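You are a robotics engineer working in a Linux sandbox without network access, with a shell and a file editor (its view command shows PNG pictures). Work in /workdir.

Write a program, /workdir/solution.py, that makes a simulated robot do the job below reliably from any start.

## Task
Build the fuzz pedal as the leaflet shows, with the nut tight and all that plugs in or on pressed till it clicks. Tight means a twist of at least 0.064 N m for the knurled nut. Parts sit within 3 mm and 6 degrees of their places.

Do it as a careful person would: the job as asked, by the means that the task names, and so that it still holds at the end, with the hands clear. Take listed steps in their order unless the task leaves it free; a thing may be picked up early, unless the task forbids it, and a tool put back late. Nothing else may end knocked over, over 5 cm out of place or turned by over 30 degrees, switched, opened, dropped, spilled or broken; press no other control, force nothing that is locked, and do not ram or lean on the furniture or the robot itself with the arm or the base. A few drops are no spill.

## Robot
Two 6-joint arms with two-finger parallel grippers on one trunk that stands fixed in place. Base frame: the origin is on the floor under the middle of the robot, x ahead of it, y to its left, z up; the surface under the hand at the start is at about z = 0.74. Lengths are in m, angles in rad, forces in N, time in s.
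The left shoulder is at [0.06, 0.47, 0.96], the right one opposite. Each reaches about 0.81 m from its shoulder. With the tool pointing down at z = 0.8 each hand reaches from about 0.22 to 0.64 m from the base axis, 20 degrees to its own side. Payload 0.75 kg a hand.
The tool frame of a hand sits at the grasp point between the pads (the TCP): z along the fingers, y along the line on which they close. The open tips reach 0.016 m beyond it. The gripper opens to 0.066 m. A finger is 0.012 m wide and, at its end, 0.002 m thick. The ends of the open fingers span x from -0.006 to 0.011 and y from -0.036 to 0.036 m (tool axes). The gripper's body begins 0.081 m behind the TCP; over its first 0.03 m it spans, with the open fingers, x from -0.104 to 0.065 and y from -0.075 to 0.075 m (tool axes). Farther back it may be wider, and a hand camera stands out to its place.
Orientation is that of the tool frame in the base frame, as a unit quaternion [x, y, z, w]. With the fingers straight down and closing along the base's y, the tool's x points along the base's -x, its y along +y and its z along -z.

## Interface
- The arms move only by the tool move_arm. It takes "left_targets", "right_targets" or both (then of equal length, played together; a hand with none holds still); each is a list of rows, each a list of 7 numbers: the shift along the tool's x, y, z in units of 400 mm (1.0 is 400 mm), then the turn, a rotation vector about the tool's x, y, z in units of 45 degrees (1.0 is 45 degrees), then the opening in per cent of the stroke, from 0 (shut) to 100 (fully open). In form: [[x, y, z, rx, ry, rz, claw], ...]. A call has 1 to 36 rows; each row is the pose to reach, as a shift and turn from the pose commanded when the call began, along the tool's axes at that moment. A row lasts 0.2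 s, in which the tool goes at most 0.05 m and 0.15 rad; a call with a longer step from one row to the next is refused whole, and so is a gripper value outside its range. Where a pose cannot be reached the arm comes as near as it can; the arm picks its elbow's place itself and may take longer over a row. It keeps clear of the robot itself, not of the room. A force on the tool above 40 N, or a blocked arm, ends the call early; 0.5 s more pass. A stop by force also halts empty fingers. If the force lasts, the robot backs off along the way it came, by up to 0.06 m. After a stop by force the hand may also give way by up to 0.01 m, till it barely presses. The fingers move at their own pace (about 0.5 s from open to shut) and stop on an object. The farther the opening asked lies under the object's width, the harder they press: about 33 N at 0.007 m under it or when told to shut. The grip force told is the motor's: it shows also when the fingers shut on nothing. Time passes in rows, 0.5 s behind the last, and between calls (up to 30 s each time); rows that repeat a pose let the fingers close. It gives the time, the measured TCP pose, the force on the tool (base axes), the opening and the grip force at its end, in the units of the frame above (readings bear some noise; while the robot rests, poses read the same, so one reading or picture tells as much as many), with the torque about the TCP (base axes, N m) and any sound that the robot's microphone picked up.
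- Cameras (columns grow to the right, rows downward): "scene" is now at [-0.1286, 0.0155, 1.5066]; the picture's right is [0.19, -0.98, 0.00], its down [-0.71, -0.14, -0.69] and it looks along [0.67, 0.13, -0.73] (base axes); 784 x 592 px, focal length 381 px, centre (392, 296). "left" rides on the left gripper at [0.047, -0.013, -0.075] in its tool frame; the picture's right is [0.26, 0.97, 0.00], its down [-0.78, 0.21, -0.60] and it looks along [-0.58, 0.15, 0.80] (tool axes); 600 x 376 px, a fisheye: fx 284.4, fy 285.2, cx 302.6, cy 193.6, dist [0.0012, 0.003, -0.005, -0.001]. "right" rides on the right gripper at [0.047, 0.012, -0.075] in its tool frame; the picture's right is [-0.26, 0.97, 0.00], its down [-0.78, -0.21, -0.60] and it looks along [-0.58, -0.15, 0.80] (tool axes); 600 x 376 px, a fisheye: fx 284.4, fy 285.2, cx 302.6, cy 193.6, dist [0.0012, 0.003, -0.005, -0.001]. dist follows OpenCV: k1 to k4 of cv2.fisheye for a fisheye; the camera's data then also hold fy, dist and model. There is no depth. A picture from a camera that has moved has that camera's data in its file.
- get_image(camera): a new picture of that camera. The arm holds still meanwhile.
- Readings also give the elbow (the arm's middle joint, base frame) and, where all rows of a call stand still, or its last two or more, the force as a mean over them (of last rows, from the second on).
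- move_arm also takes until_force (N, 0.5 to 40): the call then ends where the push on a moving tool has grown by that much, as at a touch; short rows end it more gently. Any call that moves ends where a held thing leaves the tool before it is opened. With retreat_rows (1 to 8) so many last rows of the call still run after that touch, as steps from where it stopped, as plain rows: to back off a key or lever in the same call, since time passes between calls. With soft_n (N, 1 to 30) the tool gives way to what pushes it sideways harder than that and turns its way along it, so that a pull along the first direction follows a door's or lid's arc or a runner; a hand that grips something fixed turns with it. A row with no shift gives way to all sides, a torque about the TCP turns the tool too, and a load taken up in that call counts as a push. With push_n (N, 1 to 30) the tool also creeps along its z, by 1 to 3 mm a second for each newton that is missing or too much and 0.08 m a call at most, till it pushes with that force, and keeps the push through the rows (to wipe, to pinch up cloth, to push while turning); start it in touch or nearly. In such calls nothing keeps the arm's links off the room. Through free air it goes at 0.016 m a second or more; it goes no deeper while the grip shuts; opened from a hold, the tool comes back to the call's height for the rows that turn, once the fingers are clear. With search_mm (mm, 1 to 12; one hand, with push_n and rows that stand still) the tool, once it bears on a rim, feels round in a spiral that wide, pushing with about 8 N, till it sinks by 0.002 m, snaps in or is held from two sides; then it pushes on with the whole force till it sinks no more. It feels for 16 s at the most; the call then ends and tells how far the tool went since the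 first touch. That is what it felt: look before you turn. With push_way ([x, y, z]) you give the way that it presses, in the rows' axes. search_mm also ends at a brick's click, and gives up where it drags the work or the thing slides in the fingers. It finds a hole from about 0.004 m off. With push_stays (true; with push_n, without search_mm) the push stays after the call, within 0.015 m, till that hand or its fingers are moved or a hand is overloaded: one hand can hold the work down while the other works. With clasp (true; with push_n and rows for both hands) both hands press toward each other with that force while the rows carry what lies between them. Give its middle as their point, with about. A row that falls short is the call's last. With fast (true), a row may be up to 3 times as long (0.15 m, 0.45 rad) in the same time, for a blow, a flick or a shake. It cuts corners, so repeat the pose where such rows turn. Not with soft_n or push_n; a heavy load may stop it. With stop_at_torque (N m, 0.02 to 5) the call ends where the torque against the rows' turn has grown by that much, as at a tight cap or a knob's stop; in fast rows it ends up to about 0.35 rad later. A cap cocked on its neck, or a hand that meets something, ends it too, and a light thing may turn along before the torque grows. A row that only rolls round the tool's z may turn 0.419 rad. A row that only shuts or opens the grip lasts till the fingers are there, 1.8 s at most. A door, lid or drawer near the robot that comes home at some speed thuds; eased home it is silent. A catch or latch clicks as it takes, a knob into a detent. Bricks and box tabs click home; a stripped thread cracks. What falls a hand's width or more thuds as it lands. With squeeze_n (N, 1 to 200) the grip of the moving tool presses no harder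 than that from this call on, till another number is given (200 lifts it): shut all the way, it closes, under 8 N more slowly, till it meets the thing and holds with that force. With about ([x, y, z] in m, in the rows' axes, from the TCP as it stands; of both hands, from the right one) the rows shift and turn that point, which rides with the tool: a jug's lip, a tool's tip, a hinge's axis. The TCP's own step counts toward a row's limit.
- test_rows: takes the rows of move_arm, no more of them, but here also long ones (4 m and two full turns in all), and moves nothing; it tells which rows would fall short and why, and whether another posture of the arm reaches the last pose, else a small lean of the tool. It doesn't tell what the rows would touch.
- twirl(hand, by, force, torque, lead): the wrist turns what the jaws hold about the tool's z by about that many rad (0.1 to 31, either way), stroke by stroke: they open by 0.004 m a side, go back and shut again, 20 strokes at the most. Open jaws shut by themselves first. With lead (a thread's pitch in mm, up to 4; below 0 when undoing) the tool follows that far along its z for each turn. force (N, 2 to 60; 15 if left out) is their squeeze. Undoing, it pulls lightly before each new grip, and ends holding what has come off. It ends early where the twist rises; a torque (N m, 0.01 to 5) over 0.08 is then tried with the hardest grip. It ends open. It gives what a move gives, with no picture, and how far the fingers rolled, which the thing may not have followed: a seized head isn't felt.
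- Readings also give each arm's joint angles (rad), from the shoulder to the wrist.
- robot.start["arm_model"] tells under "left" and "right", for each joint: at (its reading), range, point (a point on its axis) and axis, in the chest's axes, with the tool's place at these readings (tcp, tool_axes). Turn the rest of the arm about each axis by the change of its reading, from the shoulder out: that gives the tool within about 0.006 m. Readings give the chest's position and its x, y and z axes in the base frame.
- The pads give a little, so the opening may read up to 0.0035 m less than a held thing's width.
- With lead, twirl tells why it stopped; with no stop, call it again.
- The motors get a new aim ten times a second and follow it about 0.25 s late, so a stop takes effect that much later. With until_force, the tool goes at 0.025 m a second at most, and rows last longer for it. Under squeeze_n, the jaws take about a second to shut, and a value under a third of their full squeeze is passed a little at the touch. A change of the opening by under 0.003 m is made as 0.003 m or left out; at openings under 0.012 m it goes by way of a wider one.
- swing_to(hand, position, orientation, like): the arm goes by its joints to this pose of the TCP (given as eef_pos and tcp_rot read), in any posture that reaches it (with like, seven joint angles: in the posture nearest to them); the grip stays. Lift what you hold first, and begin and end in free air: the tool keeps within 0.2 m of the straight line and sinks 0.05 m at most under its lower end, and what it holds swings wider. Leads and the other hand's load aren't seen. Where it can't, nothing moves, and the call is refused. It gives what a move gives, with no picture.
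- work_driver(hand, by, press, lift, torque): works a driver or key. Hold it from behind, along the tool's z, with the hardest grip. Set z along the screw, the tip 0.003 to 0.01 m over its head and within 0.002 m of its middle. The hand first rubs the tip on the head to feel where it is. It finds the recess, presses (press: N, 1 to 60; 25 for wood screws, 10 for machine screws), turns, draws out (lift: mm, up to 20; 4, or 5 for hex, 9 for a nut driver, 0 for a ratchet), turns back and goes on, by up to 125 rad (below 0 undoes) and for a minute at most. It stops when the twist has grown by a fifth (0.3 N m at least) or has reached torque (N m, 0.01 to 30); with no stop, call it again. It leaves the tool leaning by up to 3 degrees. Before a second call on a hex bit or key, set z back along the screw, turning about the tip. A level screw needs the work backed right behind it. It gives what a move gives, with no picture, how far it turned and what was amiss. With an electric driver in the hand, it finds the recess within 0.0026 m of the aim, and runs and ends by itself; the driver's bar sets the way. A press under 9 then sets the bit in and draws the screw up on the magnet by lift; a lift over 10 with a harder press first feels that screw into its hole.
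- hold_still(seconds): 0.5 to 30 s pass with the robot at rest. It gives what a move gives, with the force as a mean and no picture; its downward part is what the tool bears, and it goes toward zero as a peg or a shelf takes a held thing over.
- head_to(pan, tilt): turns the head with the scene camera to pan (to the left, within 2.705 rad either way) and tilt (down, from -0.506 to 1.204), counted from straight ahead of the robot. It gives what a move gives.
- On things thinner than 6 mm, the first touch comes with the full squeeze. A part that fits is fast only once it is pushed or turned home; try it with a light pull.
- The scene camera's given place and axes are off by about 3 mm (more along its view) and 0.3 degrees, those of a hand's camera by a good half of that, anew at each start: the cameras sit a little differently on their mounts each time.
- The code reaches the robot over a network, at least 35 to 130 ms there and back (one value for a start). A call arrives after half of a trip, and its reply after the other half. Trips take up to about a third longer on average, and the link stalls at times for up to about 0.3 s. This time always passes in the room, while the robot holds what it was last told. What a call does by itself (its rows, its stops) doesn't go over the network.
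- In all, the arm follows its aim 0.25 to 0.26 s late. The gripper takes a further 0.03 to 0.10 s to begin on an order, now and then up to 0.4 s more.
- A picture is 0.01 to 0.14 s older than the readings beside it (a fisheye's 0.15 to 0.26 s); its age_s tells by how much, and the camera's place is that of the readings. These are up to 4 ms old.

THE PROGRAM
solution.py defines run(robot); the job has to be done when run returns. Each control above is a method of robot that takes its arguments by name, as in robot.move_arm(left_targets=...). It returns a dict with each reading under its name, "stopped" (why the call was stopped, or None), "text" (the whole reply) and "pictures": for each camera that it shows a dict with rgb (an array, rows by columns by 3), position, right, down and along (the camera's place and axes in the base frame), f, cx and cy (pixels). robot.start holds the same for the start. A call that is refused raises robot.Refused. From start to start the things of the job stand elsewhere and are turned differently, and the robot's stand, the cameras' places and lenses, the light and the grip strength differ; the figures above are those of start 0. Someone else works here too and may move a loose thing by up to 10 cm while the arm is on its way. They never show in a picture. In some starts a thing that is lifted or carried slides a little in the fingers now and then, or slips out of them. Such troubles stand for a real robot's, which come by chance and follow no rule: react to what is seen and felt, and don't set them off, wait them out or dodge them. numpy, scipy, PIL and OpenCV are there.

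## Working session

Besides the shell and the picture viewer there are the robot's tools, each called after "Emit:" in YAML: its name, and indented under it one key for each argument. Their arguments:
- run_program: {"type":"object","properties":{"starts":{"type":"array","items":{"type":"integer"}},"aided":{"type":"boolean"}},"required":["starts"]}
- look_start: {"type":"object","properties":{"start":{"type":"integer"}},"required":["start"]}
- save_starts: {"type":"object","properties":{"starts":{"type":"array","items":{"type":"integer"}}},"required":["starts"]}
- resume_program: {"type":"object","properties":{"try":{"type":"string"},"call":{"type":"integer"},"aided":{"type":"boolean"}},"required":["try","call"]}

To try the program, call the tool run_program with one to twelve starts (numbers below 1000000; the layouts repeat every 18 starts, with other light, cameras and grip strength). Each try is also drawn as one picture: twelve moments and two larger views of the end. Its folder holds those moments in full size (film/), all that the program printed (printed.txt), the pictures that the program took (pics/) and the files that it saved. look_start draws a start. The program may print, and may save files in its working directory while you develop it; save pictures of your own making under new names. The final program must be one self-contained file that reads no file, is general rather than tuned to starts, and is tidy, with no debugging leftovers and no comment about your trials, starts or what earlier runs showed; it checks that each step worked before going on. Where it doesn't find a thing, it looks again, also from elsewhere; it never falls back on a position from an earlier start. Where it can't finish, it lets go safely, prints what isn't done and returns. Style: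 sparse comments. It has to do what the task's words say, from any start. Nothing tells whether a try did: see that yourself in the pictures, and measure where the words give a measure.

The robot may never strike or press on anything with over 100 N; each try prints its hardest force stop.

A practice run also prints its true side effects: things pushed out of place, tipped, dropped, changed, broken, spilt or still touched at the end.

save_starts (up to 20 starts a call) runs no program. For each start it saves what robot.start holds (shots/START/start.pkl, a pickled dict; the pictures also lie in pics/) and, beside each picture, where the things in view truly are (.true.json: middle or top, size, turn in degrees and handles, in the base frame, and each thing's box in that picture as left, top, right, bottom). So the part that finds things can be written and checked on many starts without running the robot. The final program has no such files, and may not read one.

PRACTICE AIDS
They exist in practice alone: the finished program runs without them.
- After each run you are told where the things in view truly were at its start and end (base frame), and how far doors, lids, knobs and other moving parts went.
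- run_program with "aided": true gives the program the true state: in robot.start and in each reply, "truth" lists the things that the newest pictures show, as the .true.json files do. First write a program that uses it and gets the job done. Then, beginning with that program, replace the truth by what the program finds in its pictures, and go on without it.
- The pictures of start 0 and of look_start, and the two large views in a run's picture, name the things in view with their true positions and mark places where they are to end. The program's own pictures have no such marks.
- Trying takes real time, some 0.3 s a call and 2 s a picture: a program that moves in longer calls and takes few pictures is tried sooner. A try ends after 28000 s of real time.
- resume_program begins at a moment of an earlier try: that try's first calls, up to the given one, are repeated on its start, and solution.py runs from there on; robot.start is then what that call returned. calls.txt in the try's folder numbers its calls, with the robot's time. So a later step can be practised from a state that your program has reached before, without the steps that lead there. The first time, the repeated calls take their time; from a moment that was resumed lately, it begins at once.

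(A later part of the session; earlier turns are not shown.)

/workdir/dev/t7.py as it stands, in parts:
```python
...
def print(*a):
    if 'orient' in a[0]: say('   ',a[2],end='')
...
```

```bash
cd /workdir; grep -v "^      \|^     up" runs/085_start230/log.txt | cut -c1-150 | head -70
```

```text
cover [ 0.45 -0.14  0.75] {'cover': array([ 0.45, -0.14]), 'washer': array([ 0.51, -0.27]), 'nut': array([ 0.34, -0.26]), 'cap': array([ 0.27, -0.2 ])
===== transistor 2
  note 0 locate transistor 2 score 0.63 d [ 0.8   0.13 -0.07] [-0.2   0.28  1.8 ]
straddle [-0.99  1.69  0.73]
take left transistor 2 miss [-1.14  1.88  0.83] tilt 35
gap 0.0088 0.01 33.3 miss [-1.14  1.88  0.83]
  note 1 inspect True transistor 2 score 0.51 d [-0.19  0.14  0.  ] [-0.04  0.22 -0.16]
over [ -3.59   7.3  -31.89] [-4.5  7.9 13.9]
put [ -3.59   7.3  -31.89] [-4.5  7.9 13.9] tilt 35
Trouble with fitting the transistor 2: something is in the way of the transistor 2
over [ 0.63 -0.9  -8.7 ] [-6.6  3.2  2.4]
  note 2 inspect True transistor 2 score 0.53 d [-0.09  0.08 -0.05] [-0.1  -0.03  0.08]
put [-1.78  0.64  0.29] [-2.4  1.7  2.6] tilt 35
let go 0.0198 0.1
  note 3 search cover score 0.58 d [-60.34  74.34   0.73] [0. 0. 0.]
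  note 4 search cover score 0.71 d [-60.14  74.28   0.36] [0. 0. 0.]
  note 5 search yellow knob score 0.65 d [ 0.28 -0.02  0.18] [0. 0. 0.]
  note 6 search yellow knob score 0.63 d [0.26 0.03 0.14] [0. 0. 0.]
  note 7 search switch score 0.44 d [ 0.09 -0.41 -0.21] [0. 0. 0.]
  note 8 search switch score 0.42 d [-0.06 -0.39 -0.14] [0. 0. 0.]
  note 9 search switch score 0.40 d [-0.03 -0.36  0.05] [0. 0. 0.]
  note 10 search switch score 0.41 d [ 0.01 -0.39 -0.03] [0. 0. 0.]
  note 11 search base score 0.52 d [ 0.58 -1.79 -0.38] [0. 0. 0.]
  note 12 search base score 0.53 d [ 0.58 -1.79 -0.49] [0. 0. 0.]
  note 13 search transistor 2 score 0.62 d [1.97 0.11 0.44] [0. 0. 0.]
  note 14 search transistor 2 score 0.69 d [1.94 0.12 0.45] [0. 0. 0.]
  note 15 locate transistor 2 score 0.60 d [ 0.25  0.44 -0.07] [-0.3  -0.07  2.23]
straddle [-0.66  1.97  0.89]
take left transistor 2 miss [-1.21  2.24  0.76] tilt 35
gap 0.0088 0.01 32.9 miss [-1.21  2.24  0.76]
  note 16 inspect True transistor 2 score 0.63 d [-1.02 -0.12 -0.01] [ 0.04 -0.36 -0.63]
over [ -0.66  -0.74 -10.59] [-4.1  2.9  1.7]
  note 17 inspect True transistor 2 score 0.60 d [-0.08 -0.05 -0.03] [ 0.06 -0.21 -0.08]
put [-0.84  0.59 -0.93] [-3.2  2.   3. ] tilt 35
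let go 0.0198 0.1
  note 18 locate transistor 2 score 0.65 d [-0.78  5.76 -0.1 ] [-0.27  0.07  1.99]
straddle [-2.19  0.52 -1.23]
take right transistor 2 miss [-0.08 -1.35 -1.07] tilt 42
gap 0.0088 0.01 33.1 miss [-0.08 -1.35 -1.07]
  note 19 inspect True transistor 2 score 0.48 d [-1.54 -0.01 -0.  ] [-0.02  0.27 -0.6 ]
over [ -1.06  -1.9  -14.18] [-1.4 -1.8  1.4]
  note 20 inspect True transistor 2 score 0.69 d [-0.02 -0.1  -0.02] [-0.07  0.17 -0.13]
put [ 0.8  -0.82  1.27] [-1.  -2.3  1.5] tilt 35
let go 0.0139 0.0
  note 21 locate transistor 2 score 0.57 d [-3.5  -0.4  -0.08] [-0.52 -0.1  -0.56]
straddle [ 0.48 -0.9   0.66]
take right transistor 2 miss [ 0.48 -0.9   0.76] tilt 1
gap 0.0077 0.0088 33.3 miss [ 0.48 -0.9   0.76]
  note 22 inspect True transistor 2 score 0.37 d [0.45 0.   0.02] [ 0.02 -0.19  0.95]
   slid? 0.15 0.38 [-1.94 -0.33  3.6  -0.96 -0.44 -1.29]
  note 23 inspect True transistor 2 score 0.38 d [-1.94 -0.33  3.6 ] [-0.96 -0.44 -1.29]
  note 24 sight base score 0.46 d [-1.5   1.38 -0.29] [-0.04  0.28  0.33]
   slid? 0.24 0.4 [-0.55  0.15 -0.26  1.66 -5.53 -1.82]
  note 25 inspect True transistor 2 score 0.40 d [-0.55  0.15 -0.26] [ 1.66 -5.53 -1.82]
  note 26 sight base score 0.47 d [ 0.12 -0.34 -0.03] [-0.19 -0.2  -0.13]
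ABOVE [ 0.34 -0.19  4.88]
ENTER -1.0 [0.82 0.4  2.56] [-1.5 -2.2  8. ]
PRESS 8 [0.53 0.14 1.87] [ 1.5  1.3 12.4]
PRESS 14 [0.39 0.01 1.35] [ 1.5  1.4 16.6]
PRESS 20 [0.13 0.23 0.42] [ 2.4  2.3 20.1]
   [426 move_arm] heard: snap
PRESS 26 [ 0.01  0.35 -0.24] [ 3.   3.4 27.5]
let go 0.0187 0.0
== checkpoint 431 transistor 2 t=872.8 real=147
```

```bash
cd /workdir; cp -r src src_bak13; python3 dev/final.py; python3 -m py_compile solution.py; diff dev/final_v2.py solution.py; cp solution.py dev/final_v3.py; grep -c "#D" solution.py; python3 -m pyflakes solution.py 2>&1 | head
```

```text
undefined set()
2571 lines; longest 144 ; prints [2441, 2522, 2569]
797a798,801
> class Knock(Trouble):
>     """The hand has met something that should not be there."""
> 
> 
943c947,948
<                 raise Trouble(reply["stopped"] or "a pose was out of reach")
---
>                 why = reply["stopped"] or "a pose was out of reach"
>                 raise (Knock if "force" in why else Trouble)(why)
1476a1482,1496
>     def doubt(self, place):
>         """Any of the parts round a place may have been moved onto it."""
>         for body in self.others():
>             if body.name in KIT and body.gap_to(place[None])[0] < 0.1:
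>                 self.lose(body)
> 
>     def bare(self, view):
>         """What a view shows, in squares of 3 mm, where the table should be bare."""
>         steps = np.arange(-0.2, 0.2, 3 * MM)
>         points = grid(view.T[0, 3] + steps, view.T[1, 3] + steps, [TABLE + 8 * MM])
>         near = np.linalg.norm(points - view.T[:3, 3], axis=1) < min(2.2 * (view.T[2, 3] - TABLE), 0.22)
>         uv = view.project(points[near & (self.free_space(points, None) > 0.01)])
>         u, v = uv[view.inside(uv) & (view.colours_at(self.others(), uv)[1] < 0)].astype(int).T
>         return view.look[v, u][view.clear[v, u]]
> 
2035a2056,2066
>     def notice(self, view):
>         """Gives up the place of each part whose colour a view shows where the table should be bare."""
>         look = self.bench.bare(view)
>         for body in self.bench.others():
>             part = self.planner.parts.get(body.name)
>             if part and part.key not in ("white", "black") and not body.vouched:
>                 if 9 * (agreement(look, COLOURS.index(part.key)) > 0.3).sum() > 250 + part.area / 10:
>                     self.bench.lose(body)
>         if self.bench.missing:
>             raise Trouble(f"the {' or the '.join(self.bench.missing)} seems to have been moved")
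> 
2101c2132,2134
<         self.locate(body, arm.look())
---
>         view = arm.look()
>         self.locate(body, view)
>         self.notice(view)
2133c2166
<         arm = move.arm
---
>         arm, droop = move.arm, move.arm.droop
2144,2146c2177,2182
<         self.inspect(arm, arm.look())
<         T = landing()
<         arm.line(raised(T, -1.5 * MM), stride=0.006, learn=0)
---
>         if -arm.miss(landing())[2] < 0.024:
>             self.inspect(arm, arm.look())
>             arm.line(raised(landing(), -1.5 * MM), stride=0.006, learn=0)
>         if -arm.miss(landing())[2] > 0.012:
>             arm.droop = droop
>             raise Knock(f"something is in the way of the {arm.load.name}")
2406a2443,2444
>                 if isinstance(trouble, Knock):
>                     self.bench.doubt(self.active.tool[:3, 3])
0
python3.13: No module named pyflakes
```

Emit:
run_program:
  starts: [240,241,242,243,244,245,246,247,248,249,250,251]

```text
start 240: the program ran to its end; ended at 1693 s after 1023 calls; force stops 0; side effects: none; picture: runs/086_start240/film.png
truly, at the start (base frame, m): pedal base middle [0.636, -0.188, 0.75], turned -180.0 degrees; pedal cover middle [0.579, -0.025, 0.755], turned -84.0 degrees; switch washer middle [0.554, -0.27, 0.754], turned -65.0 degrees; circuit board middle [0.529, 0.101, 0.756], turned -93.0 degrees; pedal battery middle [0.439, -0.08, 0.748], turned -71.0 degrees; transistor middle [0.44, 0.075, 0.745], turned -123.0 degrees; transistor middle [0.384, 0.252, 0.745], turned 56.0 degrees; white jack socket middle [0.437, 0.025, 0.747], turned 33.0 degrees; black jack socket middle [0.35, 0.031, 0.747], turned 53.0 degrees; red potentiometer middle [0.64, 0.053, 0.748], turned -13.0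 degrees; yellow potentiometer middle [0.315, 0.199, 0.748], turned 81.0 degrees; blue potentiometer middle [0.35, 0.137, 0.748], turned 101.0 degrees; foot switch middle [0.575, 0.234, 0.748], turned -30.0 degrees; knurled nut middle [0.59, -0.328, 0.744], turned -137.0 degrees; red knob middle [0.373, -0.267, 0.748], turned -121.0 degrees; yellow knob middle [0.391, -0.214, 0.748], turned -141.0 degrees
truly, at the end (base frame, m): pedal base middle [0.377, 0.101, 0.75], turned -153.0 degrees; pedal cover middle [0.377, 0.101, 0.76], turned -153.0 degrees; switch washer middle [0.367, 0.12, 0.776], turned 27.0 degrees; knurled nut middle [0.367, 0.12, 0.782], turned -167.0 degrees; red knob middle [0.414, 0.059, 0.785], turned -153.0 degrees; yellow knob middle [0.39, 0.046, 0.785], turned -153.0 degrees; blue knob middle [0.391, 0.074, 0.785], turned -153.0 degrees; switch topper middle [0.367, 0.12, 0.797], turned -121.0 degrees; thumb nut middle [0.474, 0.602, 0.906], turned -90.0 degrees; red block middle [0.387, -0.535, 0.783], turned -86.0 degrees; black block middle [0.459, -0.463, 0.795], turned -90.0 degrees; guard cage middle [0.474, 0.67, 0.857], turned -90.0 degrees; yellow block middle [0.387, -0.463, 0.758], turned -89.0 degrees; teal block middle [0.459, -0.535, 0.77], turned -94.0 degrees; valve shield middle [0.474, 0.67, 0.838], turned -90.0 degrees; scrap tray middle [0.427, 0.442, 0.755], turned -90.0 degrees
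Trouble with tightening the nut: stopped in row 7 (left hand): the held thing left the tool; the commanded pose is now the measured one
Trouble with tightening the nut: stopped in row 11 (left hand): the held thing left the tool; the commanded pose is now the measured one

start 241: the program ran to its end; ended at 1977 s after 1098 calls; force stops 0; side effects: none; picture: runs/086_start241/film.png
truly, at the start (base frame, m): pedal base middle [0.527, -0.155, 0.75], turned 91.0 degrees; pedal cover middle [0.357, -0.318, 0.755], turned -174.0 degrees; switch washer middle [0.602, -0.27, 0.754], turned -125.0 degrees; circuit board middle [0.478, -0.051, 0.756], turned -60.0 degrees; pedal battery middle [0.557, 0.059, 0.748], turned -82.0 degrees; transistor middle [0.305, 0.074, 0.745], turned 136.0 degrees; white jack socket middle [0.381, -0.15, 0.747], turned -171.0 degrees; black jack socket middle [0.379, 0.108, 0.747], turned 40.0 degrees; red potentiometer middle [0.582, -0.072, 0.748], turned 47.0 degrees; yellow potentiometer middle [0.376, -0.023, 0.748], turned -106.0 degrees; blue potentiometer middle [0.686, 0.151, 0.748], turned -22.0 degrees; foot switch middle [0.535, 0.134, 0.748], turned -146.0 degrees; knurled nut middle [0.463, -0.336, 0.744], turned -46.0 degrees; red knob middle [0.427, -0.285, 0.748], turned 125.0 degrees; yellow knob middle [0.434, -0.382, 0.748], turned -13.0 degrees; blue knob middle [0.667, -0.306, 0.748], turned 104.0 degrees
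truly, at the end (base frame, m): pedal base middle [0.321, -0.051, 0.75], turned -179.0 degrees; pedal cover middle [0.321, -0.052, 0.76], turned -179.0 degrees; switch washer middle [0.321, -0.03, 0.776], turned -28.0 degrees; circuit board middle [0.322, -0.067, 0.757], turned -179.0 degrees; pedal battery middle [0.32, 0.003, 0.757], turned -179.0 degrees; transistor middle [0.302, -0.03, 0.763], turned 92.0 degrees; transistor middle [0.339, -0.029, 0.763], turned -87.0 degrees; white jack socket middle [0.337, -0.057, 0.764], turned -179.0 degrees; red potentiometer middle [0.336, -0.105, 0.773], turned 91.0 degrees; yellow potentiometer middle [0.309, -0.105, 0.773], turned 91.0 degrees; blue potentiometer middle [0.322, -0.081, 0.773], turned 91.0 degrees; foot switch middle [0.321, -0.029, 0.777], turned -179.0 degrees; knurled nut middle [0.321, -0.029, 0.782], turned -61.0 degrees; red knob middle [0.336, -0.105, 0.785], turned -179.0 degrees; yellow knob middle [0.309, -0.105, 0.785], turned -179.0 degrees; blue knob middle [0.322, -0.081, 0.785], turned -178.0 degrees
Trouble with placing the base: stopped in row 6 (right hand): the held thing left the tool; the commanded pose is now the measured one
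Trouble with fitting the black jack: the black jack does not go home
Trouble with fitting the white jack: the white jack is not where it was
Trouble with fitting the cap: stopped in row 26 (right hand): the held thing left the tool; the commanded pose is now the measured one
Trouble with fitting the cap: stopped in row 10 (right hand): the held thing left the tool; the commanded pose is now the measured one

start 242: the program ran to its end; ended at 1643 s after 982 calls; force stops 0; side effects: none; picture: runs/086_start242/film.png
truly, at the start (base frame, m): pedal base middle [0.429, -0.166, 0.75], turned 93.0 degrees; pedal cover middle [0.458, -0.442, 0.755], turned 81.0 degrees; switch washer middle [0.525, -0.248, 0.754], turned -68.0 degrees; circuit board middle [0.391, -0.085, 0.756], turned -92.0 degrees; pedal battery middle [0.294, 0.145, 0.748], turned 37.0 degrees; transistor middle [0.487, 0.118, 0.745], turned -163.0 degrees; transistor middle [0.373, 0.033, 0.745], turned 119.0 degrees; white jack socket middle [0.421, 0.156, 0.747], turned 137.0 degrees; black jack socket middle [0.253, 0.056, 0.747], turned -95.0 degrees; red potentiometer middle [0.376, 0.123, 0.748], turned 81.0 degrees; yellow potentiometer middle [0.479, -0.009, 0.748], turned 22.0 degrees; blue potentiometer middle [0.543, -0.132, 0.748], turned -129.0 degrees; foot switch middle [0.431, 0.045, 0.748], turned 96.0 degrees; knurled nut middle [0.369, -0.36, 0.744], turned 112.0 degrees; red knob middle [0.392, -0.312, 0.748], turned 56.0 degrees; yellow knob middle [0.606, -0.41, 0.748], turned 111.0 degrees
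truly, at the end (base frame, m): pedal base middle [0.296, 0.031, 0.75], turned -5.0 degrees; pedal cover middle [0.296, 0.03, 0.76], turned -6.0 degrees; switch washer middle [0.293, 0.009, 0.776], turned -157.0 degrees; red potentiometer middle [0.288, 0.086, 0.773], turned -96.0 degrees; yellow potentiometer middle [0.315, 0.083, 0.773], turned -95.0 degrees; blue potentiometer middle [0.299, 0.06, 0.773], turned -95.0 degrees; knurled nut middle [0.294, 0.009, 0.782], turned 75.0 degrees; red knob middle [0.288, 0.086, 0.785], turned -5.0 degrees; yellow knob middle [0.315, 0.083, 0.786], turned -7.0 degrees; blue knob middle [0.299, 0.06, 0.785], turned -6.0 degrees; switch topper middle [0.294, 0.009, 0.797], turned -152.0 degrees; thumb nut middle [0.374, 0.502, 0.906], turned -90.0 degrees; guard cage middle [0.374, 0.57, 0.857], turned -90.0 degrees; valve shield middle [0.374, 0.57, 0.838], turned -90.0 degrees; black block middle [0.359, -0.563, 0.795], turned -90.0 degrees; red block middle [0.431, -0.563, 0.783], turned -92.0 degrees
Trouble with fitting the battery: the battery does not go home

start 243: the program ran to its end; ended at 1518 s after 877 calls; force stops 0; side effects: none; picture: runs/086_start243/film.png
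truly, at the start (base frame, m): pedal base middle [0.439, -0.051, 0.75], turned -20.0 degrees; pedal cover middle [0.313, -0.185, 0.755], turned 13.0 degrees; switch washer middle [0.532, -0.216, 0.754], turned -108.0 degrees; circuit board middle [0.473, 0.121, 0.756], turned -108.0 degrees; pedal battery middle [0.513, 0.208, 0.748], turned -96.0 degrees; transistor middle [0.325, 0.168, 0.745], turned -15.0 degrees; transistor middle [0.323, 0.057, 0.745], turned -142.0 degrees; white jack socket middle [0.297, 0.269, 0.747], turned 59.0 degrees; black jack socket middle [0.478, 0.282, 0.747], turned 77.0 degrees; red potentiometer middle [0.58, -0.113, 0.748], turned 82.0 degrees; yellow potentiometer middle [0.391, 0.202, 0.748], turned 154.0 degrees; blue potentiometer middle [0.443, 0.357, 0.748], turned -85.0 degrees; foot switch middle [0.567, 0.066, 0.748], turned -128.0 degrees; knurled nut middle [0.522, -0.05, 0.744], turned 97.0 degrees; red knob middle [0.399, -0.173, 0.748], turned 110.0 degrees; yellow knob middle [0.394, -0.242, 0.748], turned -1.0 degrees
truly, at the end (base frame, m): pedal base middle [0.373, -0.06, 0.75], turned 71.0 degrees; pedal cover middle [0.372, -0.06, 0.76], turned 71.0 degrees; switch washer middle [0.393, -0.066, 0.776], turned 104.0 degrees; circuit board middle [0.358, -0.055, 0.757], turned 72.0 degrees; white jack socket middle [0.362, -0.073, 0.764], turned 71.0 degrees; black jack socket middle [0.372, -0.043, 0.764], turned 72.0 degrees; blue potentiometer middle [0.344, -0.05, 0.773], turned 72.0 degrees; foot switch middle [0.393, -0.067, 0.777], turned 70.0 degrees; knurled nut middle [0.393, -0.067, 0.782], turned 116.0 degrees; red knob middle [0.317, -0.055, 0.785], turned 70.0 degrees; yellow knob middle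 [0.326, -0.03, 0.785], turned 71.0 degrees; blue knob middle [0.344, -0.05, 0.785], turned 73.0 degrees; switch topper middle [0.393, -0.067, 0.797], turned 16.0 degrees; thumb nut middle [0.424, 0.652, 0.906], turned -90.0 degrees; black block middle [0.409, -0.413, 0.795], turned -90.0 degrees; red block middle [0.337, -0.485, 0.783], turned -86.0 degrees

start 244: the program ran to its end; ended at 1634 s after 923 calls; force stops 0; side effects: none; picture: runs/086_start244/film.png
truly, at the start (base frame, m): pedal base middle [0.392, -0.04, 0.75], turned -90.0 degrees; pedal cover middle [0.351, -0.206, 0.755], turned -176.0 degrees; switch washer middle [0.434, -0.156, 0.754], turned -111.0 degrees; circuit board middle [0.423, 0.036, 0.756], turned -86.0 degrees; pedal battery middle [0.427, 0.113, 0.748], turned 63.0 degrees; transistor middle [0.405, 0.175, 0.745], turned 64.0 degrees; transistor middle [0.306, 0.049, 0.745], turned -13.0 degrees; white jack socket middle [0.561, -0.074, 0.747], turned 174.0 degrees; black jack socket middle [0.531, 0.113, 0.747], turned 71.0 degrees; red potentiometer middle [0.27, 0.141, 0.748], turned 105.0 degrees; yellow potentiometer middle [0.504, -0.102, 0.748], turned -27.0 degrees; blue potentiometer middle [0.36, 0.183, 0.748], turned 95.0 degrees; foot switch middle [0.556, 0.259, 0.748], turned -46.0 degrees; knurled nut middle [0.58, -0.234, 0.744], turned 133.0 degrees; red knob middle [0.277, -0.063, 0.748], turned -2.0 degrees; yellow knob middle [0.507, -0.17, 0.748], turned -77.0 degrees
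truly, at the end (base frame, m): pedal base middle [0.351, -0.044, 0.75], turned -137.0 degrees; pedal cover middle [0.351, -0.045, 0.76], turned -137.0 degrees; switch washer middle [0.336, -0.029, 0.776], turned -17.0 degrees; circuit board middle [0.362, -0.055, 0.757], turned -136.0 degrees; pedal battery middle [0.314, -0.005, 0.757], turned -136.0 degrees; transistor middle [0.349, -0.016, 0.763], turned 135.0 degrees; transistor middle [0.322, -0.041, 0.763], turned 135.0 degrees; white jack socket middle [0.367, -0.038, 0.764], turned -136.0 degrees; black jack socket middle [0.344, -0.06, 0.764], turned -136.0 degrees; red potentiometer middle [0.398, -0.074, 0.773], turned -47.0 degrees; yellow potentiometer middle [0.379, -0.093, 0.773], turned -46.0 degrees; blue potentiometer middle [0.372, -0.066, 0.773], turned -47.0 degrees; foot switch middle [0.336, -0.028, 0.777], turned -137.0 degrees; knurled nut middle [0.336, -0.028, 0.782], turned 85.0 degrees; red knob middle [0.398, -0.074, 0.785], turned -137.0 degrees; yellow knob middle [0.379, -0.093, 0.785], turned -137.0 degrees
Trouble with fitting the battery: the battery is not where it was

start 245: the program ran to its end; ended at 1694 s after 940 calls; force stops 0; side effects: none; picture: runs/086_start245/film.png
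truly, at the start (base frame, m): pedal base middle [0.444, 0.069, 0.75], turned 65.0 degrees; pedal cover middle [0.49, -0.043, 0.755], turned -92.0 degrees; switch washer middle [0.654, -0.075, 0.754], turned -96.0 degrees; circuit board middle [0.49, 0.185, 0.756], turned -94.0 degrees; pedal battery middle [0.359, -0.046, 0.748], turned -26.0 degrees; transistor middle [0.354, 0.279, 0.745], turned -67.0 degrees; transistor middle [0.536, 0.271, 0.745], turned -79.0 degrees; white jack socket middle [0.588, 0.247, 0.747], turned -34.0 degrees; black jack socket middle [0.648, 0.264, 0.747], turned -84.0 degrees; red potentiometer middle [0.603, 0.141, 0.748], turned 67.0 degrees; yellow potentiometer middle [0.569, 0.335, 0.748], turned 158.0 degrees; blue potentiometer middle [0.372, 0.232, 0.748], turned -127.0 degrees; foot switch middle [0.318, 0.184, 0.748], turned -169.0 degrees; knurled nut middle [0.645, 0.051, 0.744], turned -124.0 degrees; red knob middle [0.622, -0.236, 0.748], turned -59.0 degrees; yellow knob middle [0.596, -0.004, 0.748], turned -65.0 degrees
truly, at the end (base frame, m): pedal base middle [0.394, 0.091, 0.75], turned 90.0 degrees; pedal cover middle [0.394, 0.091, 0.76], turned 90.0 degrees; switch washer middle [0.415, 0.091, 0.776], turned -91.0 degrees; white jack socket middle [0.388, 0.075, 0.764], turned 90.0 degrees; red potentiometer middle [0.34, 0.077, 0.773], turned 0.0 degrees; knurled nut middle [0.416, 0.091, 0.782], turned -171.0 degrees; red knob middle [0.34, 0.077, 0.785], turned 91.0 degrees; yellow knob middle [0.34, 0.104, 0.785], turned 90.0 degrees; blue knob middle [0.364, 0.091, 0.785], turned 90.0 degrees; switch topper middle [0.416, 0.091, 0.797], turned -116.0 degrees; red block middle [0.387, -0.435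, 0.783], turned -86.0 degrees; thumb nut middle [0.474, 0.702, 0.906], turned -90.0 degrees; black block middle [0.459, -0.363, 0.795], turned -90.0 degrees; teal block middle [0.459, -0.435, 0.77], turned -94.0 degrees; scrap tray middle [0.427, 0.542, 0.755], turned -90.0 degrees; yellow block middle [0.387, -0.363, 0.758], turned -89.0 degrees
Trouble with tightening the nut: stopped in row 11 (left hand): the held thing left the tool; the commanded pose is now the measured one
Trouble with fitting the yellow knob: the yellow knob is not where it was

start 246: the program ran to its end; ended at 1710 s after 1035 calls; force stops 0; side effects: none; picture: runs/086_start246/film.png
truly, at the start (base frame, m): pedal base middle [0.467, -0.162, 0.75], turned -88.0 degrees; pedal cover middle [0.492, -0.248, 0.755], turned -90.0 degrees; switch washer middle [0.46, -0.354, 0.754], turned -71.0 degrees; circuit board middle [0.477, -0.064, 0.756], turned -113.0 degrees; pedal battery middle [0.628, -0.105, 0.748], turned 50.0 degrees; transistor middle [0.398, 0.172, 0.745], turned 148.0 degrees; transistor middle [0.333, 0.132, 0.745], turned 168.0 degrees; white jack socket middle [0.574, -0.121, 0.747], turned 56.0 degrees; black jack socket middle [0.471, 0.159, 0.747], turned -50.0 degrees; red potentiometer middle [0.65, 0.124, 0.748], turned 19.0 degrees; yellow potentiometer middle [0.565, 0.083, 0.748], turned -156.0 degrees; blue potentiometer middle [0.477, 0.069, 0.748], turned -13.0 degrees; foot switch middle [0.34, 0.071, 0.748], turned -170.0 degrees; knurled nut middle [0.56, -0.422, 0.744], turned 158.0 degrees; red knob middle [0.326, -0.272, 0.748], turned 89.0 degrees; yellow knob middle [0.542, -0.306, 0.748], turned 157.0 degrees
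truly, at the end (base frame, m): pedal base middle [0.335, -0.068, 0.75], turned -180.0 degrees; pedal cover middle [0.335, -0.068, 0.76], turned -179.0 degrees; switch washer middle [0.335, -0.046, 0.776], turned -149.0 degrees; circuit board middle [0.335, -0.084, 0.757], turned -180.0 degrees; pedal battery middle [0.335, -0.014, 0.757], turned -179.0 degrees; transistor middle [0.353, -0.046, 0.763], turned 90.0 degrees; transistor middle [0.316, -0.046, 0.763], turned 90.0 degrees; white jack socket middle [0.351, -0.074, 0.764], turned -179.0 degrees; black jack socket middle [0.319, -0.074, 0.764], turned -179.0 degrees; red potentiometer middle [0.349, -0.122, 0.773], turned 1.0 degrees; yellow potentiometer middle [0.322, -0.122, 0.773], turned -89.0 degrees; blue potentiometer middle [0.335, -0.098, 0.773], turned 91.0 degrees; foot switch middle [0.335, -0.046, 0.777], turned -180.0 degrees; knurled nut middle [0.335, -0.046, 0.782], turned 135.0 degrees; red knob middle [0.349, -0.122, 0.785], turned -179.0 degrees; yellow knob middle [0.322, -0.122, 0.785], turned -180.0 degrees
Trouble with placing the base: the base is not where it was
Trouble with fitting the red pot: the red pot does not go home

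start 247: the program ran to its end; ended at 1549 s after 920 calls; force stops 0; side effects: none; picture: runs/086_start247/film.png
truly, at the start (base frame, m): pedal base middle [0.398, -0.12, 0.75], turned -90.0 degrees; pedal cover middle [0.419, -0.221, 0.755], turned -95.0 degrees; switch washer middle [0.471, -0.315, 0.754], turned -87.0 degrees; circuit board middle [0.419, -0.044, 0.756], turned -88.0 degrees; pedal battery middle [0.396, 0.1, 0.748], turned -49.0 degrees; transistor middle [0.237, 0.093, 0.745], turned 95.0 degrees; transistor middle [0.212, -0.039, 0.745], turned 36.0 degrees; white jack socket middle [0.425, 0.015, 0.747], turned 12.0 degrees; black jack socket middle [0.522, -0.018, 0.747], turned 18.0 degrees; red potentiometer middle [0.327, 0.025, 0.748], turned 157.0 degrees; yellow potentiometer middle [0.329, 0.11, 0.748], turned -12.0 degrees; blue potentiometer middle [0.246, 0.129, 0.748], turned -165.0 degrees; foot switch middle [0.516, -0.134, 0.748], turned -76.0 degrees; knurled nut middle [0.393, -0.287, 0.744], turned -19.0 degrees; red knob middle [0.431, -0.403, 0.748], turned 140.0 degrees; yellow knob middle [0.529, -0.265, 0.748], turned -113.0 degrees
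truly, at the end (base frame, m): pedal base middle [0.397, -0.117, 0.75], turned -91.0 degrees; pedal cover middle [0.398, -0.117, 0.76], turned -91.0 degrees; switch washer middle [0.375, -0.117, 0.776], turned -61.0 degrees; circuit board middle [0.413, -0.117, 0.757], turned -91.0 degrees; pedal battery middle [0.343, -0.116, 0.757], turned -90.0 degrees; transistor middle [0.376, -0.098, 0.763], turned -92.0 degrees; transistor middle [0.375, -0.135, 0.763], turned -91.0 degrees; white jack socket middle [0.403, -0.101, 0.764], turned -91.0 degrees; black jack socket middle [0.403, -0.133, 0.764], turned -91.0 degrees; red potentiometer middle [0.451, -0.104, 0.773], turned -2.0 degrees; yellow potentiometer middle [0.451, -0.131, 0.773], turned -91.0 degrees; blue potentiometer middle [0.427, -0.117, 0.773], turned -91.0 degrees; knurled nut middle [0.375, -0.117, 0.782], turned -66.0 degrees; red knob middle [0.451, -0.104, 0.785], turned -91.0 degrees; yellow knob middle [0.451, -0.131, 0.785], turned -90.0 degrees; blue knob middle [0.427, -0.117, 0.785], turned -89.0 degrees
Trouble with fitting the battery: the battery is not where it was
Trouble with fitting the black jack: the black jack sits badly in the fingers

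start 248: the program ran to its end; ended at 1556 s after 927 calls; force stops 0; side effects: none; picture: runs/086_start248/film.png
truly, at the start (base frame, m): pedal base middle [0.448, -0.028, 0.75], turned -95.0 degrees; pedal cover middle [0.45, -0.141, 0.755], turned -92.0 degrees; switch washer middle [0.509, -0.262, 0.754], turned -94.0 degrees; circuit board middle [0.476, 0.103, 0.756], turned -90.0 degrees; pedal battery middle [0.286, 0.044, 0.748], turned -92.0 degrees; transistor middle [0.531, 0.194, 0.745], turned 131.0 degrees; transistor middle [0.61, 0.268, 0.745], turned 57.0 degrees; white jack socket middle [0.515, 0.038, 0.747], turned -37.0 degrees; black jack socket middle [0.577, -0.105, 0.747], turned -117.0 degrees; red potentiometer middle [0.33, 0.216, 0.748], turned -110.0 degrees; yellow potentiometer middle [0.349, 0.061, 0.748], turned 174.0 degrees; blue potentiometer middle [0.38, 0.16, 0.748], turned -167.0 degrees; foot switch middle [0.337, -0.152, 0.748], turned -78.0 degrees; knurled nut middle [0.341, -0.257, 0.744], turned 126.0 degrees; red knob middle [0.453, -0.269, 0.748], turned -63.0 degrees; yellow knob middle [0.356, -0.205, 0.748], turned -82.0 degrees
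truly, at the end (base frame, m): pedal base middle [0.358, -0.036, 0.75], turned -94.0 degrees; pedal cover middle [0.358, -0.036, 0.76], turned -94.0 degrees; switch washer middle [0.336, -0.035, 0.776], turned -94.0 degrees; black jack socket middle [0.363, -0.052, 0.764], turned -94.0 degrees; yellow potentiometer middle [0.411, -0.053, 0.773], turned -4.0 degrees; knurled nut middle [0.336, -0.034, 0.782], turned 160.0 degrees; red knob middle [0.413, -0.026, 0.785], turned -96.0 degrees; yellow knob middle [0.411, -0.053, 0.785], turned -94.0 degrees; blue knob middle [0.388, -0.038, 0.785], turned -94.0 degrees; switch topper middle [0.336, -0.034, 0.797], turned 54.0 degrees; thumb nut middle [0.424, 0.602, 0.906], turned -90.0 degrees; black block middle [0.409, -0.463, 0.795], turned -90.0 degrees; guard cage middle [0.424, 0.67, 0.857], turned -90.0 degrees; red block middle [0.337, -0.535, 0.783], turned -86.0 degrees; red block middle [0.481, -0.463, 0.783], turned -92.0 degrees; teal block middle [0.409, -0.535, 0.77], turned -94.0 degrees
Trouble with fitting the black jack: the black jack sits badly in the fingers
Trouble with fitting the white jack: the white jack sits badly in the fingers
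Trouble with tightening the nut: the pedal is not where it was

start 249: the program ran to its end; ended at 1710 s after 949 calls; force stops 0; side effects: none; picture: runs/086_start249/film.png
truly, at the start (base frame, m): pedal base middle [0.287, -0.105, 0.75], turned 5.0 degrees; pedal cover middle [0.47, -0.148, 0.755], turned -91.0 degrees; switch washer middle [0.523, -0.236, 0.754], turned -73.0 degrees; circuit board middle [0.489, 0.093, 0.756], turned -98.0 degrees; pedal battery middle [0.416, 0.231, 0.748], turned 29.0 degrees; transistor middle [0.333, 0.167, 0.745], turned -110.0 degrees; transistor middle [0.446, -0.058, 0.745], turned -61.0 degrees; white jack socket middle [0.262, 0.092, 0.747], turned -18.0 degrees; black jack socket middle [0.494, 0.171, 0.747], turned 3.0 degrees; red potentiometer middle [0.579, 0.142, 0.748], turned 71.0 degrees; yellow potentiometer middle [0.433, 0.013, 0.748], turned -177.0 degrees; blue potentiometer middle [0.348, 0.078, 0.748], turned -52.0 degrees; foot switch middle [0.511, 0.239, 0.748], turned 83.0 degrees; knurled nut middle [0.549, -0.309, 0.744], turned 135.0 degrees; red knob middle [0.38, -0.076, 0.748], turned -177.0 degrees; yellow knob middle [0.435, -0.306, 0.748], turned -178.0 degrees
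truly, at the end (base frame, m): pedal base middle [0.312, -0.083, 0.75], turned -6.0 degrees; pedal cover middle [0.312, -0.083, 0.76], turned -6.0 degrees; switch washer middle [0.309, -0.105, 0.776], turned 144.0 degrees; red potentiometer middle [0.304, -0.028, 0.773], turned 84.0 degrees; yellow potentiometer middle [0.331, -0.031, 0.773], turned 84.0 degrees; knurled nut middle [0.309, -0.105, 0.782], turned 128.0 degrees; red knob middle [0.304, -0.028, 0.785], turned -8.0 degrees; yellow knob middle [0.331, -0.031, 0.785], turned -6.0 degrees; blue knob middle [0.315, -0.053, 0.785], turned -6.0 degrees; switch topper middle [0.309, -0.105, 0.797], turned 35.0 degrees; thumb nut middle [0.424, 0.602, 0.906], turned -90.0 degrees; black block middle [0.409, -0.463, 0.795], turned -90.0 degrees; guard cage middle [0.424, 0.67, 0.857], turned -90.0 degrees; red block middle [0.337, -0.535, 0.783], turned -86.0 degrees; teal block middle [0.409, -0.535, 0.77], turned -94.0 degrees; red block middle [0.481, -0.463, 0.783], turned -92.0 degrees
Trouble with fitting the battery: the battery does not go home
Trouble with fitting the battery: the blue pot or the blue knob seems to have been moved
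Trouble with fitting the board: the board sits badly in the fingers
Trouble with fitting the board: the board is not in the fingers

start 250: the program ran to its end; ended at 1569 s after 907 calls; force stops 0; side effects: none; picture: runs/086_start250/film.png
truly, at the start (base frame, m): pedal base middle [0.442, -0.09, 0.75], turned -90.0 degrees; pedal cover middle [0.44, -0.18, 0.755], turned -81.0 degrees; switch washer middle [0.491, -0.258, 0.754], turned -85.0 degrees; circuit board middle [0.433, 0.014, 0.756], turned -110.0 degrees; pedal battery middle [0.279, -0.038, 0.748], turned 138.0 degrees; transistor middle [0.475, 0.175, 0.745], turned -37.0 degrees; transistor middle [0.534, 0.142, 0.745], turned 10.0 degrees; white jack socket middle [0.319, 0.076, 0.747], turned 12.0 degrees; black jack socket middle [0.371, 0.168, 0.747], turned 139.0 degrees; red potentiometer middle [0.563, -0.042, 0.748], turned 34.0 degrees; yellow potentiometer middle [0.426, 0.105, 0.748], turned 38.0 degrees; blue potentiometer middle [0.558, 0.035, 0.748], turned -69.0 degrees; foot switch middle [0.567, 0.222, 0.748], turned -1.0 degrees; knurled nut middle [0.371, -0.267, 0.744], turned -155.0 degrees; red knob middle [0.5, -0.323, 0.748], turned 142.0 degrees; yellow knob middle [0.549, -0.151, 0.748], turned -51.0 degrees
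truly, at the end (base frame, m): pedal base middle [0.348, -0.098, 0.75], turned -59.0 degrees; pedal cover middle [0.348, -0.098, 0.76], turned -59.0 degrees; switch washer middle [0.329, -0.108, 0.776], turned -58.0 degrees; circuit board middle [0.361, -0.09, 0.757], turned -60.0 degrees; pedal battery middle [0.301, -0.126, 0.757], turned -59.0 degrees; transistor middle [0.32, -0.093, 0.763], turned -150.0 degrees; red potentiometer middle [0.388, -0.059, 0.773], turned -150.0 degrees; yellow potentiometer middle [0.402, -0.082, 0.773], turned 30.0 degrees; blue potentiometer middle [0.374, -0.083, 0.773], turned -150.0 degrees; foot switch middle [0.329, -0.109, 0.777], turned -59.0 degrees; knurled nut middle [0.329, -0.109, 0.782], turned 19.0 degrees; red knob middle [0.388, -0.059, 0.785], turned -60.0 degrees; yellow knob middle [0.402, -0.082, 0.785], turned -59.0 degrees; blue knob middle [0.374, -0.083, 0.785], turned -59.0 degrees; switch topper middle [0.329, -0.109, 0.797], turned 48.0 degrees; thumb nut middle [0.424, 0.552, 0.906], turned -90.0 degrees

start 251: the program ran to its end; ended at 1895 s after 1040 calls; force stops 0; side effects: none; picture: runs/086_start251/film.png
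truly, at the start (base frame, m): pedal base middle [0.451, -0.074, 0.75], turned -87.0 degrees; pedal cover middle [0.457, -0.169, 0.755], turned -103.0 degrees; switch washer middle [0.479, -0.266, 0.754], turned -104.0 degrees; circuit board middle [0.404, 0.047, 0.756], turned -109.0 degrees; pedal battery middle [0.339, 0.191, 0.748], turned -31.0 degrees; transistor middle [0.256, 0.067, 0.745], turned 109.0 degrees; transistor middle [0.582, -0.042, 0.745], turned -108.0 degrees; white jack socket middle [0.511, 0.061, 0.747], turned 24.0 degrees; black jack socket middle [0.451, 0.13, 0.747], turned 175.0 degrees; red potentiometer middle [0.503, 0.17, 0.748], turned 0.0 degrees; yellow potentiometer middle [0.271, 0.024, 0.748], turned 14.0 degrees; blue potentiometer middle [0.377, -0.261, 0.748], turned 55.0 degrees; foot switch middle [0.333, -0.035, 0.748], turned 96.0 degrees; knurled nut middle [0.451, -0.339, 0.744], turned 49.0 degrees; red knob middle [0.328, -0.334, 0.748], turned -97.0 degrees; yellow knob middle [0.561, -0.284, 0.748], turned 81.0 degrees
truly, at the end (base frame, m): pedal base middle [0.333, -0.076, 0.75], turned -31.0 degrees; pedal cover middle [0.334, -0.077, 0.76], turned -31.0 degrees; switch washer middle [0.322, -0.095, 0.776], turned 29.0 degrees; circuit board middle [0.341, -0.063, 0.757], turned -31.0 degrees; red potentiometer middle [0.35, -0.023, 0.773], turned 149.0 degrees; yellow potentiometer middle [0.373, -0.037, 0.773], turned 59.0 degrees; foot switch middle [0.322, -0.095, 0.777], turned -31.0 degrees; knurled nut middle [0.322, -0.095, 0.782], turned 162.0 degrees; red knob middle [0.35, -0.023, 0.785], turned -32.0 degrees; yellow knob middle [0.373, -0.037, 0.785], turned -30.0 degrees; blue knob middle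 [0.349, -0.051, 0.785], turned -31.0 degrees; switch topper middle [0.322, -0.095, 0.797], turned 137.0 degrees; thumb nut middle [0.424, 0.552, 0.906], turned -90.0 degrees; guard cage middle [0.424, 0.62, 0.857], turned -90.0 degrees; black block middle [0.409, -0.513, 0.795], turned -90.0 degrees; thumb nut middle [0.424, 0.688, 0.906], turned -90.0 degrees
Trouble with fitting the battery: the battery is not where it was
Trouble with fitting the white jack: the white jack sits badly in the fingers
Trouble with fitting the yellow pot: the yellow pot does not go home
Trouble with fitting the switch: the switch is not where it was
```

```bash
cd /workdir; cat dev/ends.py; python3 dev/ends.py 086
```

```text
import glob, sys, cv2, numpy as np, os
tiles = []
for d in sorted(glob.glob(f'runs/{sys.argv[1]}_start*')):
    pics = sorted(glob.glob(d + '/pics/*.png'), key=lambda p: int(os.path.basename(p).split('_')[0]))
    im = cv2.imread(pics[-3])[0:376, 80:520].copy()
    cv2.putText(im, d[-3:], (5, 20), 0, 0.7, (0, 255, 255), 2)
    tiles.append(im)
tiles += [tiles[0] * 0] * (12 - len(tiles))
cv2.imwrite('pics/ends.png', np.vstack([np.hstack(tiles[i:i + 4]) for i in range(0, 12, 4)]))
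```

View /workdir/pics/ends.png

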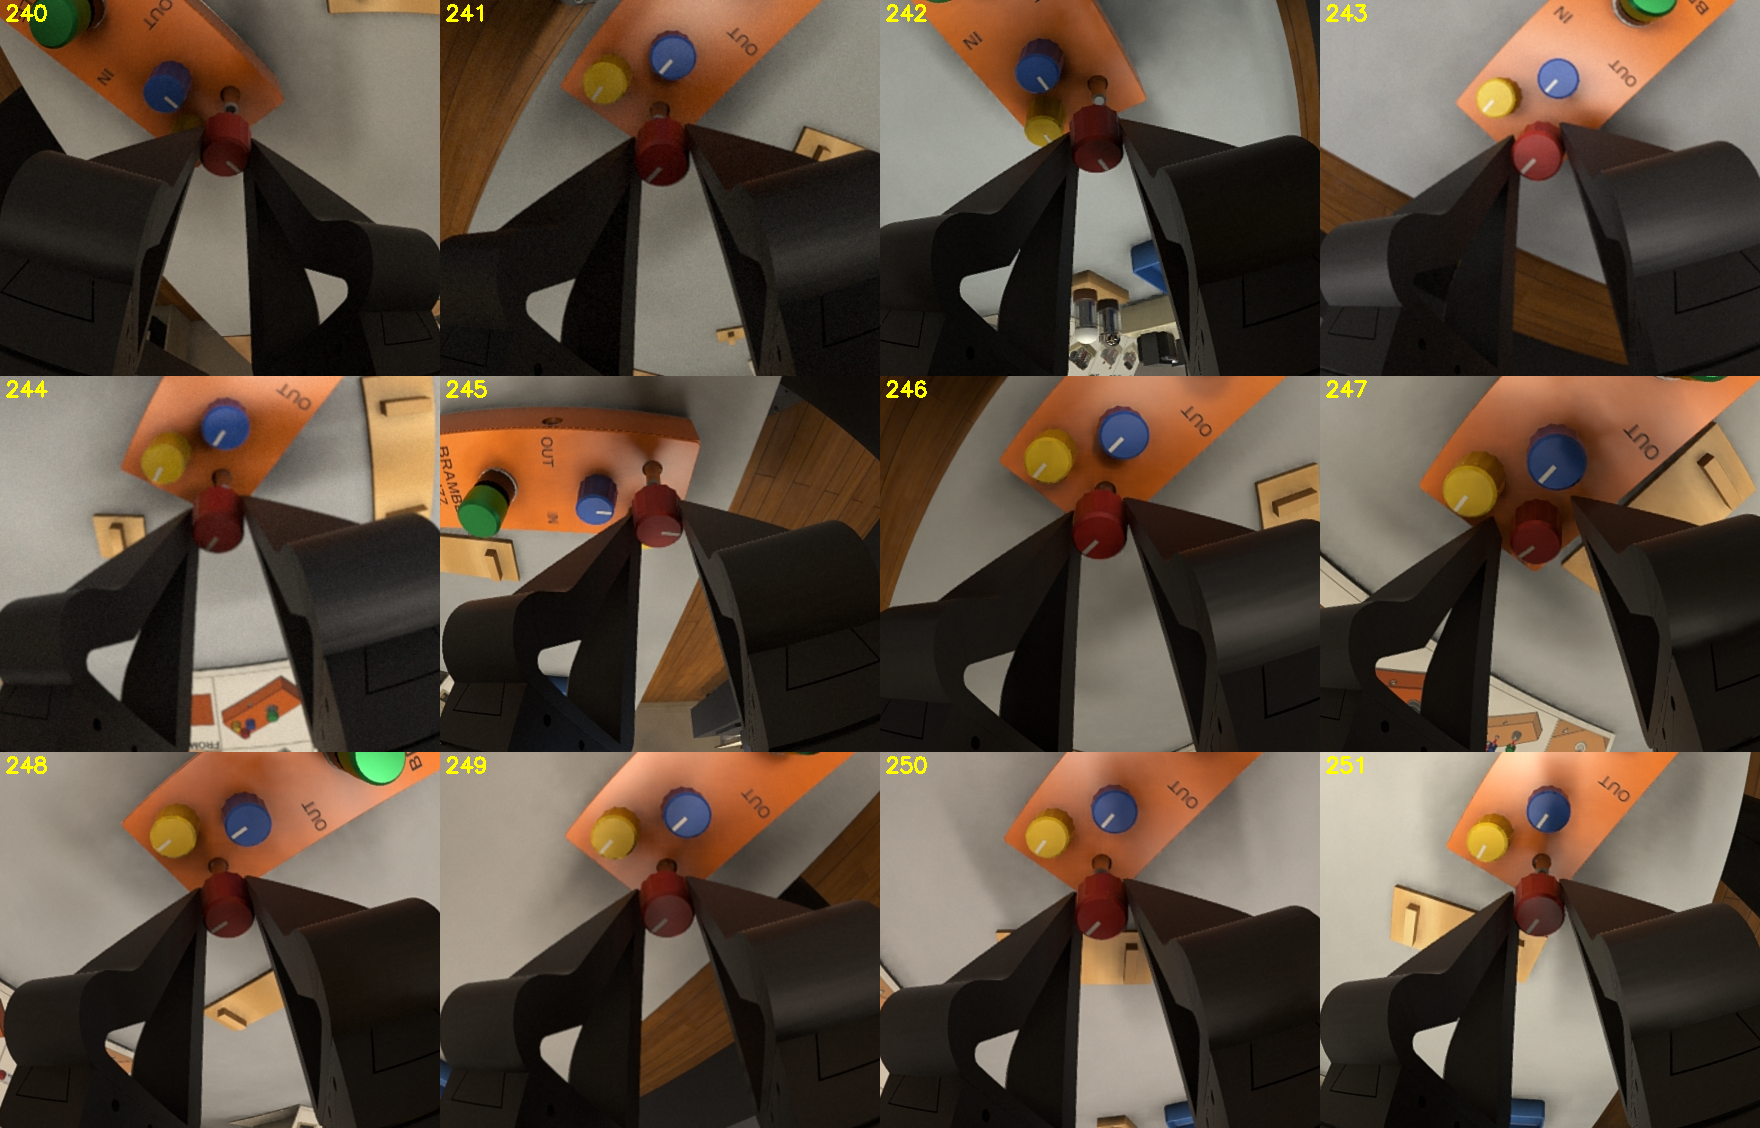

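```bash
cd /workdir; ls runs/086_start241/film; python3 -c "
import cv2,glob
for f in sorted(glob.glob('runs/086_start241/film/*'))[-4:]+['runs/086_start241/film.png']: print(f, cv2.imread(f).shape if f.endswith('png') or f.endswith('jpg') else '')"
```

```text
00_0s.png
01_58s.png
02_96s.png
03_213s.png
04_326s.png
05_457s.png
06_696s.png
07_908s.png
08_1121s.png
09_1380s.png
10_1613s.png
11_1977s.png
runs/086_start241/film/08_1121s.png (400, 640, 3)
runs/086_start241/film/09_1380s.png (400, 640, 3)
runs/086_start241/film/10_1613s.png (400, 640, 3)
runs/086_start241/film/11_1977s.png (400, 640, 3)
runs/086_start241/film.png (1000, 1280, 3)
```

View /workdir/runs/086_start241/film.png

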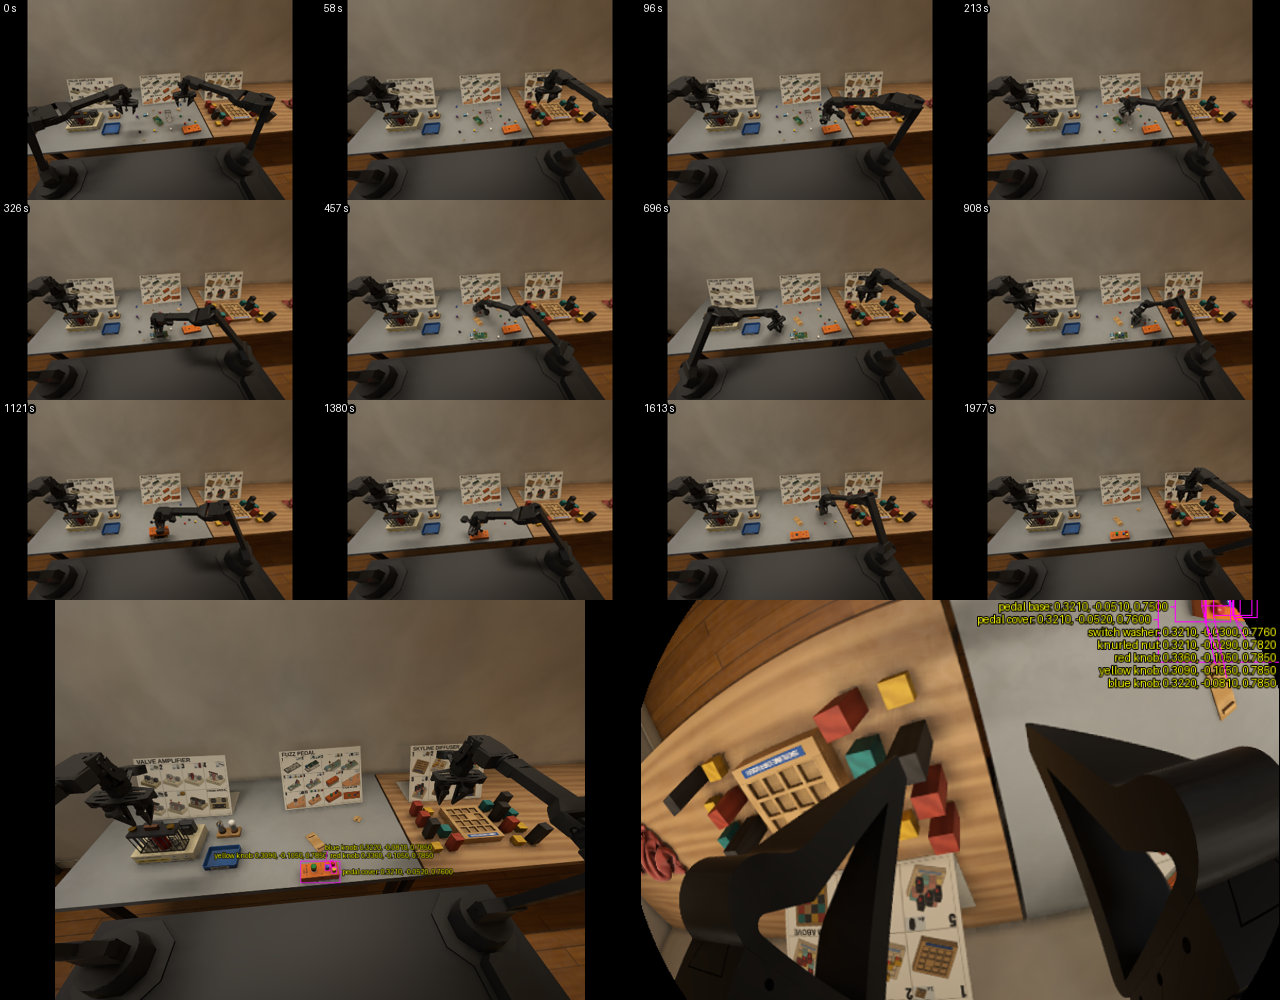

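```bash
cd /workdir; cat > dev/caps.py <<'EOF'
import glob, sys, cv2, numpy as np, os
tiles = []
for a in sys.argv[1:]:
    d = glob.glob(f'runs/{a}')[0]
    pics = sorted(glob.glob(d + '/pics/*.png'), key=lambda p: int(os.path.basename(p).split('_')[0]))
    def green(p):
        im = cv2.imread(p).astype(int); b, g, r = im[..., 0], im[..., 1], im[..., 2]
        m = (g > 1.5 * r) & (g > 1.3 * b) & (g > 50)
        return m.sum() * (0.3 if m[0].any() or m[-1].any() else 1)
    p = max(pics[-22:], key=green)
    im = cv2.imread(p)
    cv2.putText(im, f"{d[-3:]} pic {pics.index(p) - len(pics)}", (5, 20), 0, 0.7, (0, 255, 255), 2)
    tiles.append(im)
tiles += [tiles[0] * 0] * (-len(tiles) % 3)
cv2.imwrite('pics/ends.png', np.vstack([np.hstack(tiles[i:i + 3]) for i in range(0, len(tiles), 3)]))
EOF
python3 dev/caps.py 086_start241 086_start244 086_start246 086_start247 082_start228
```

```text
(no output)
```

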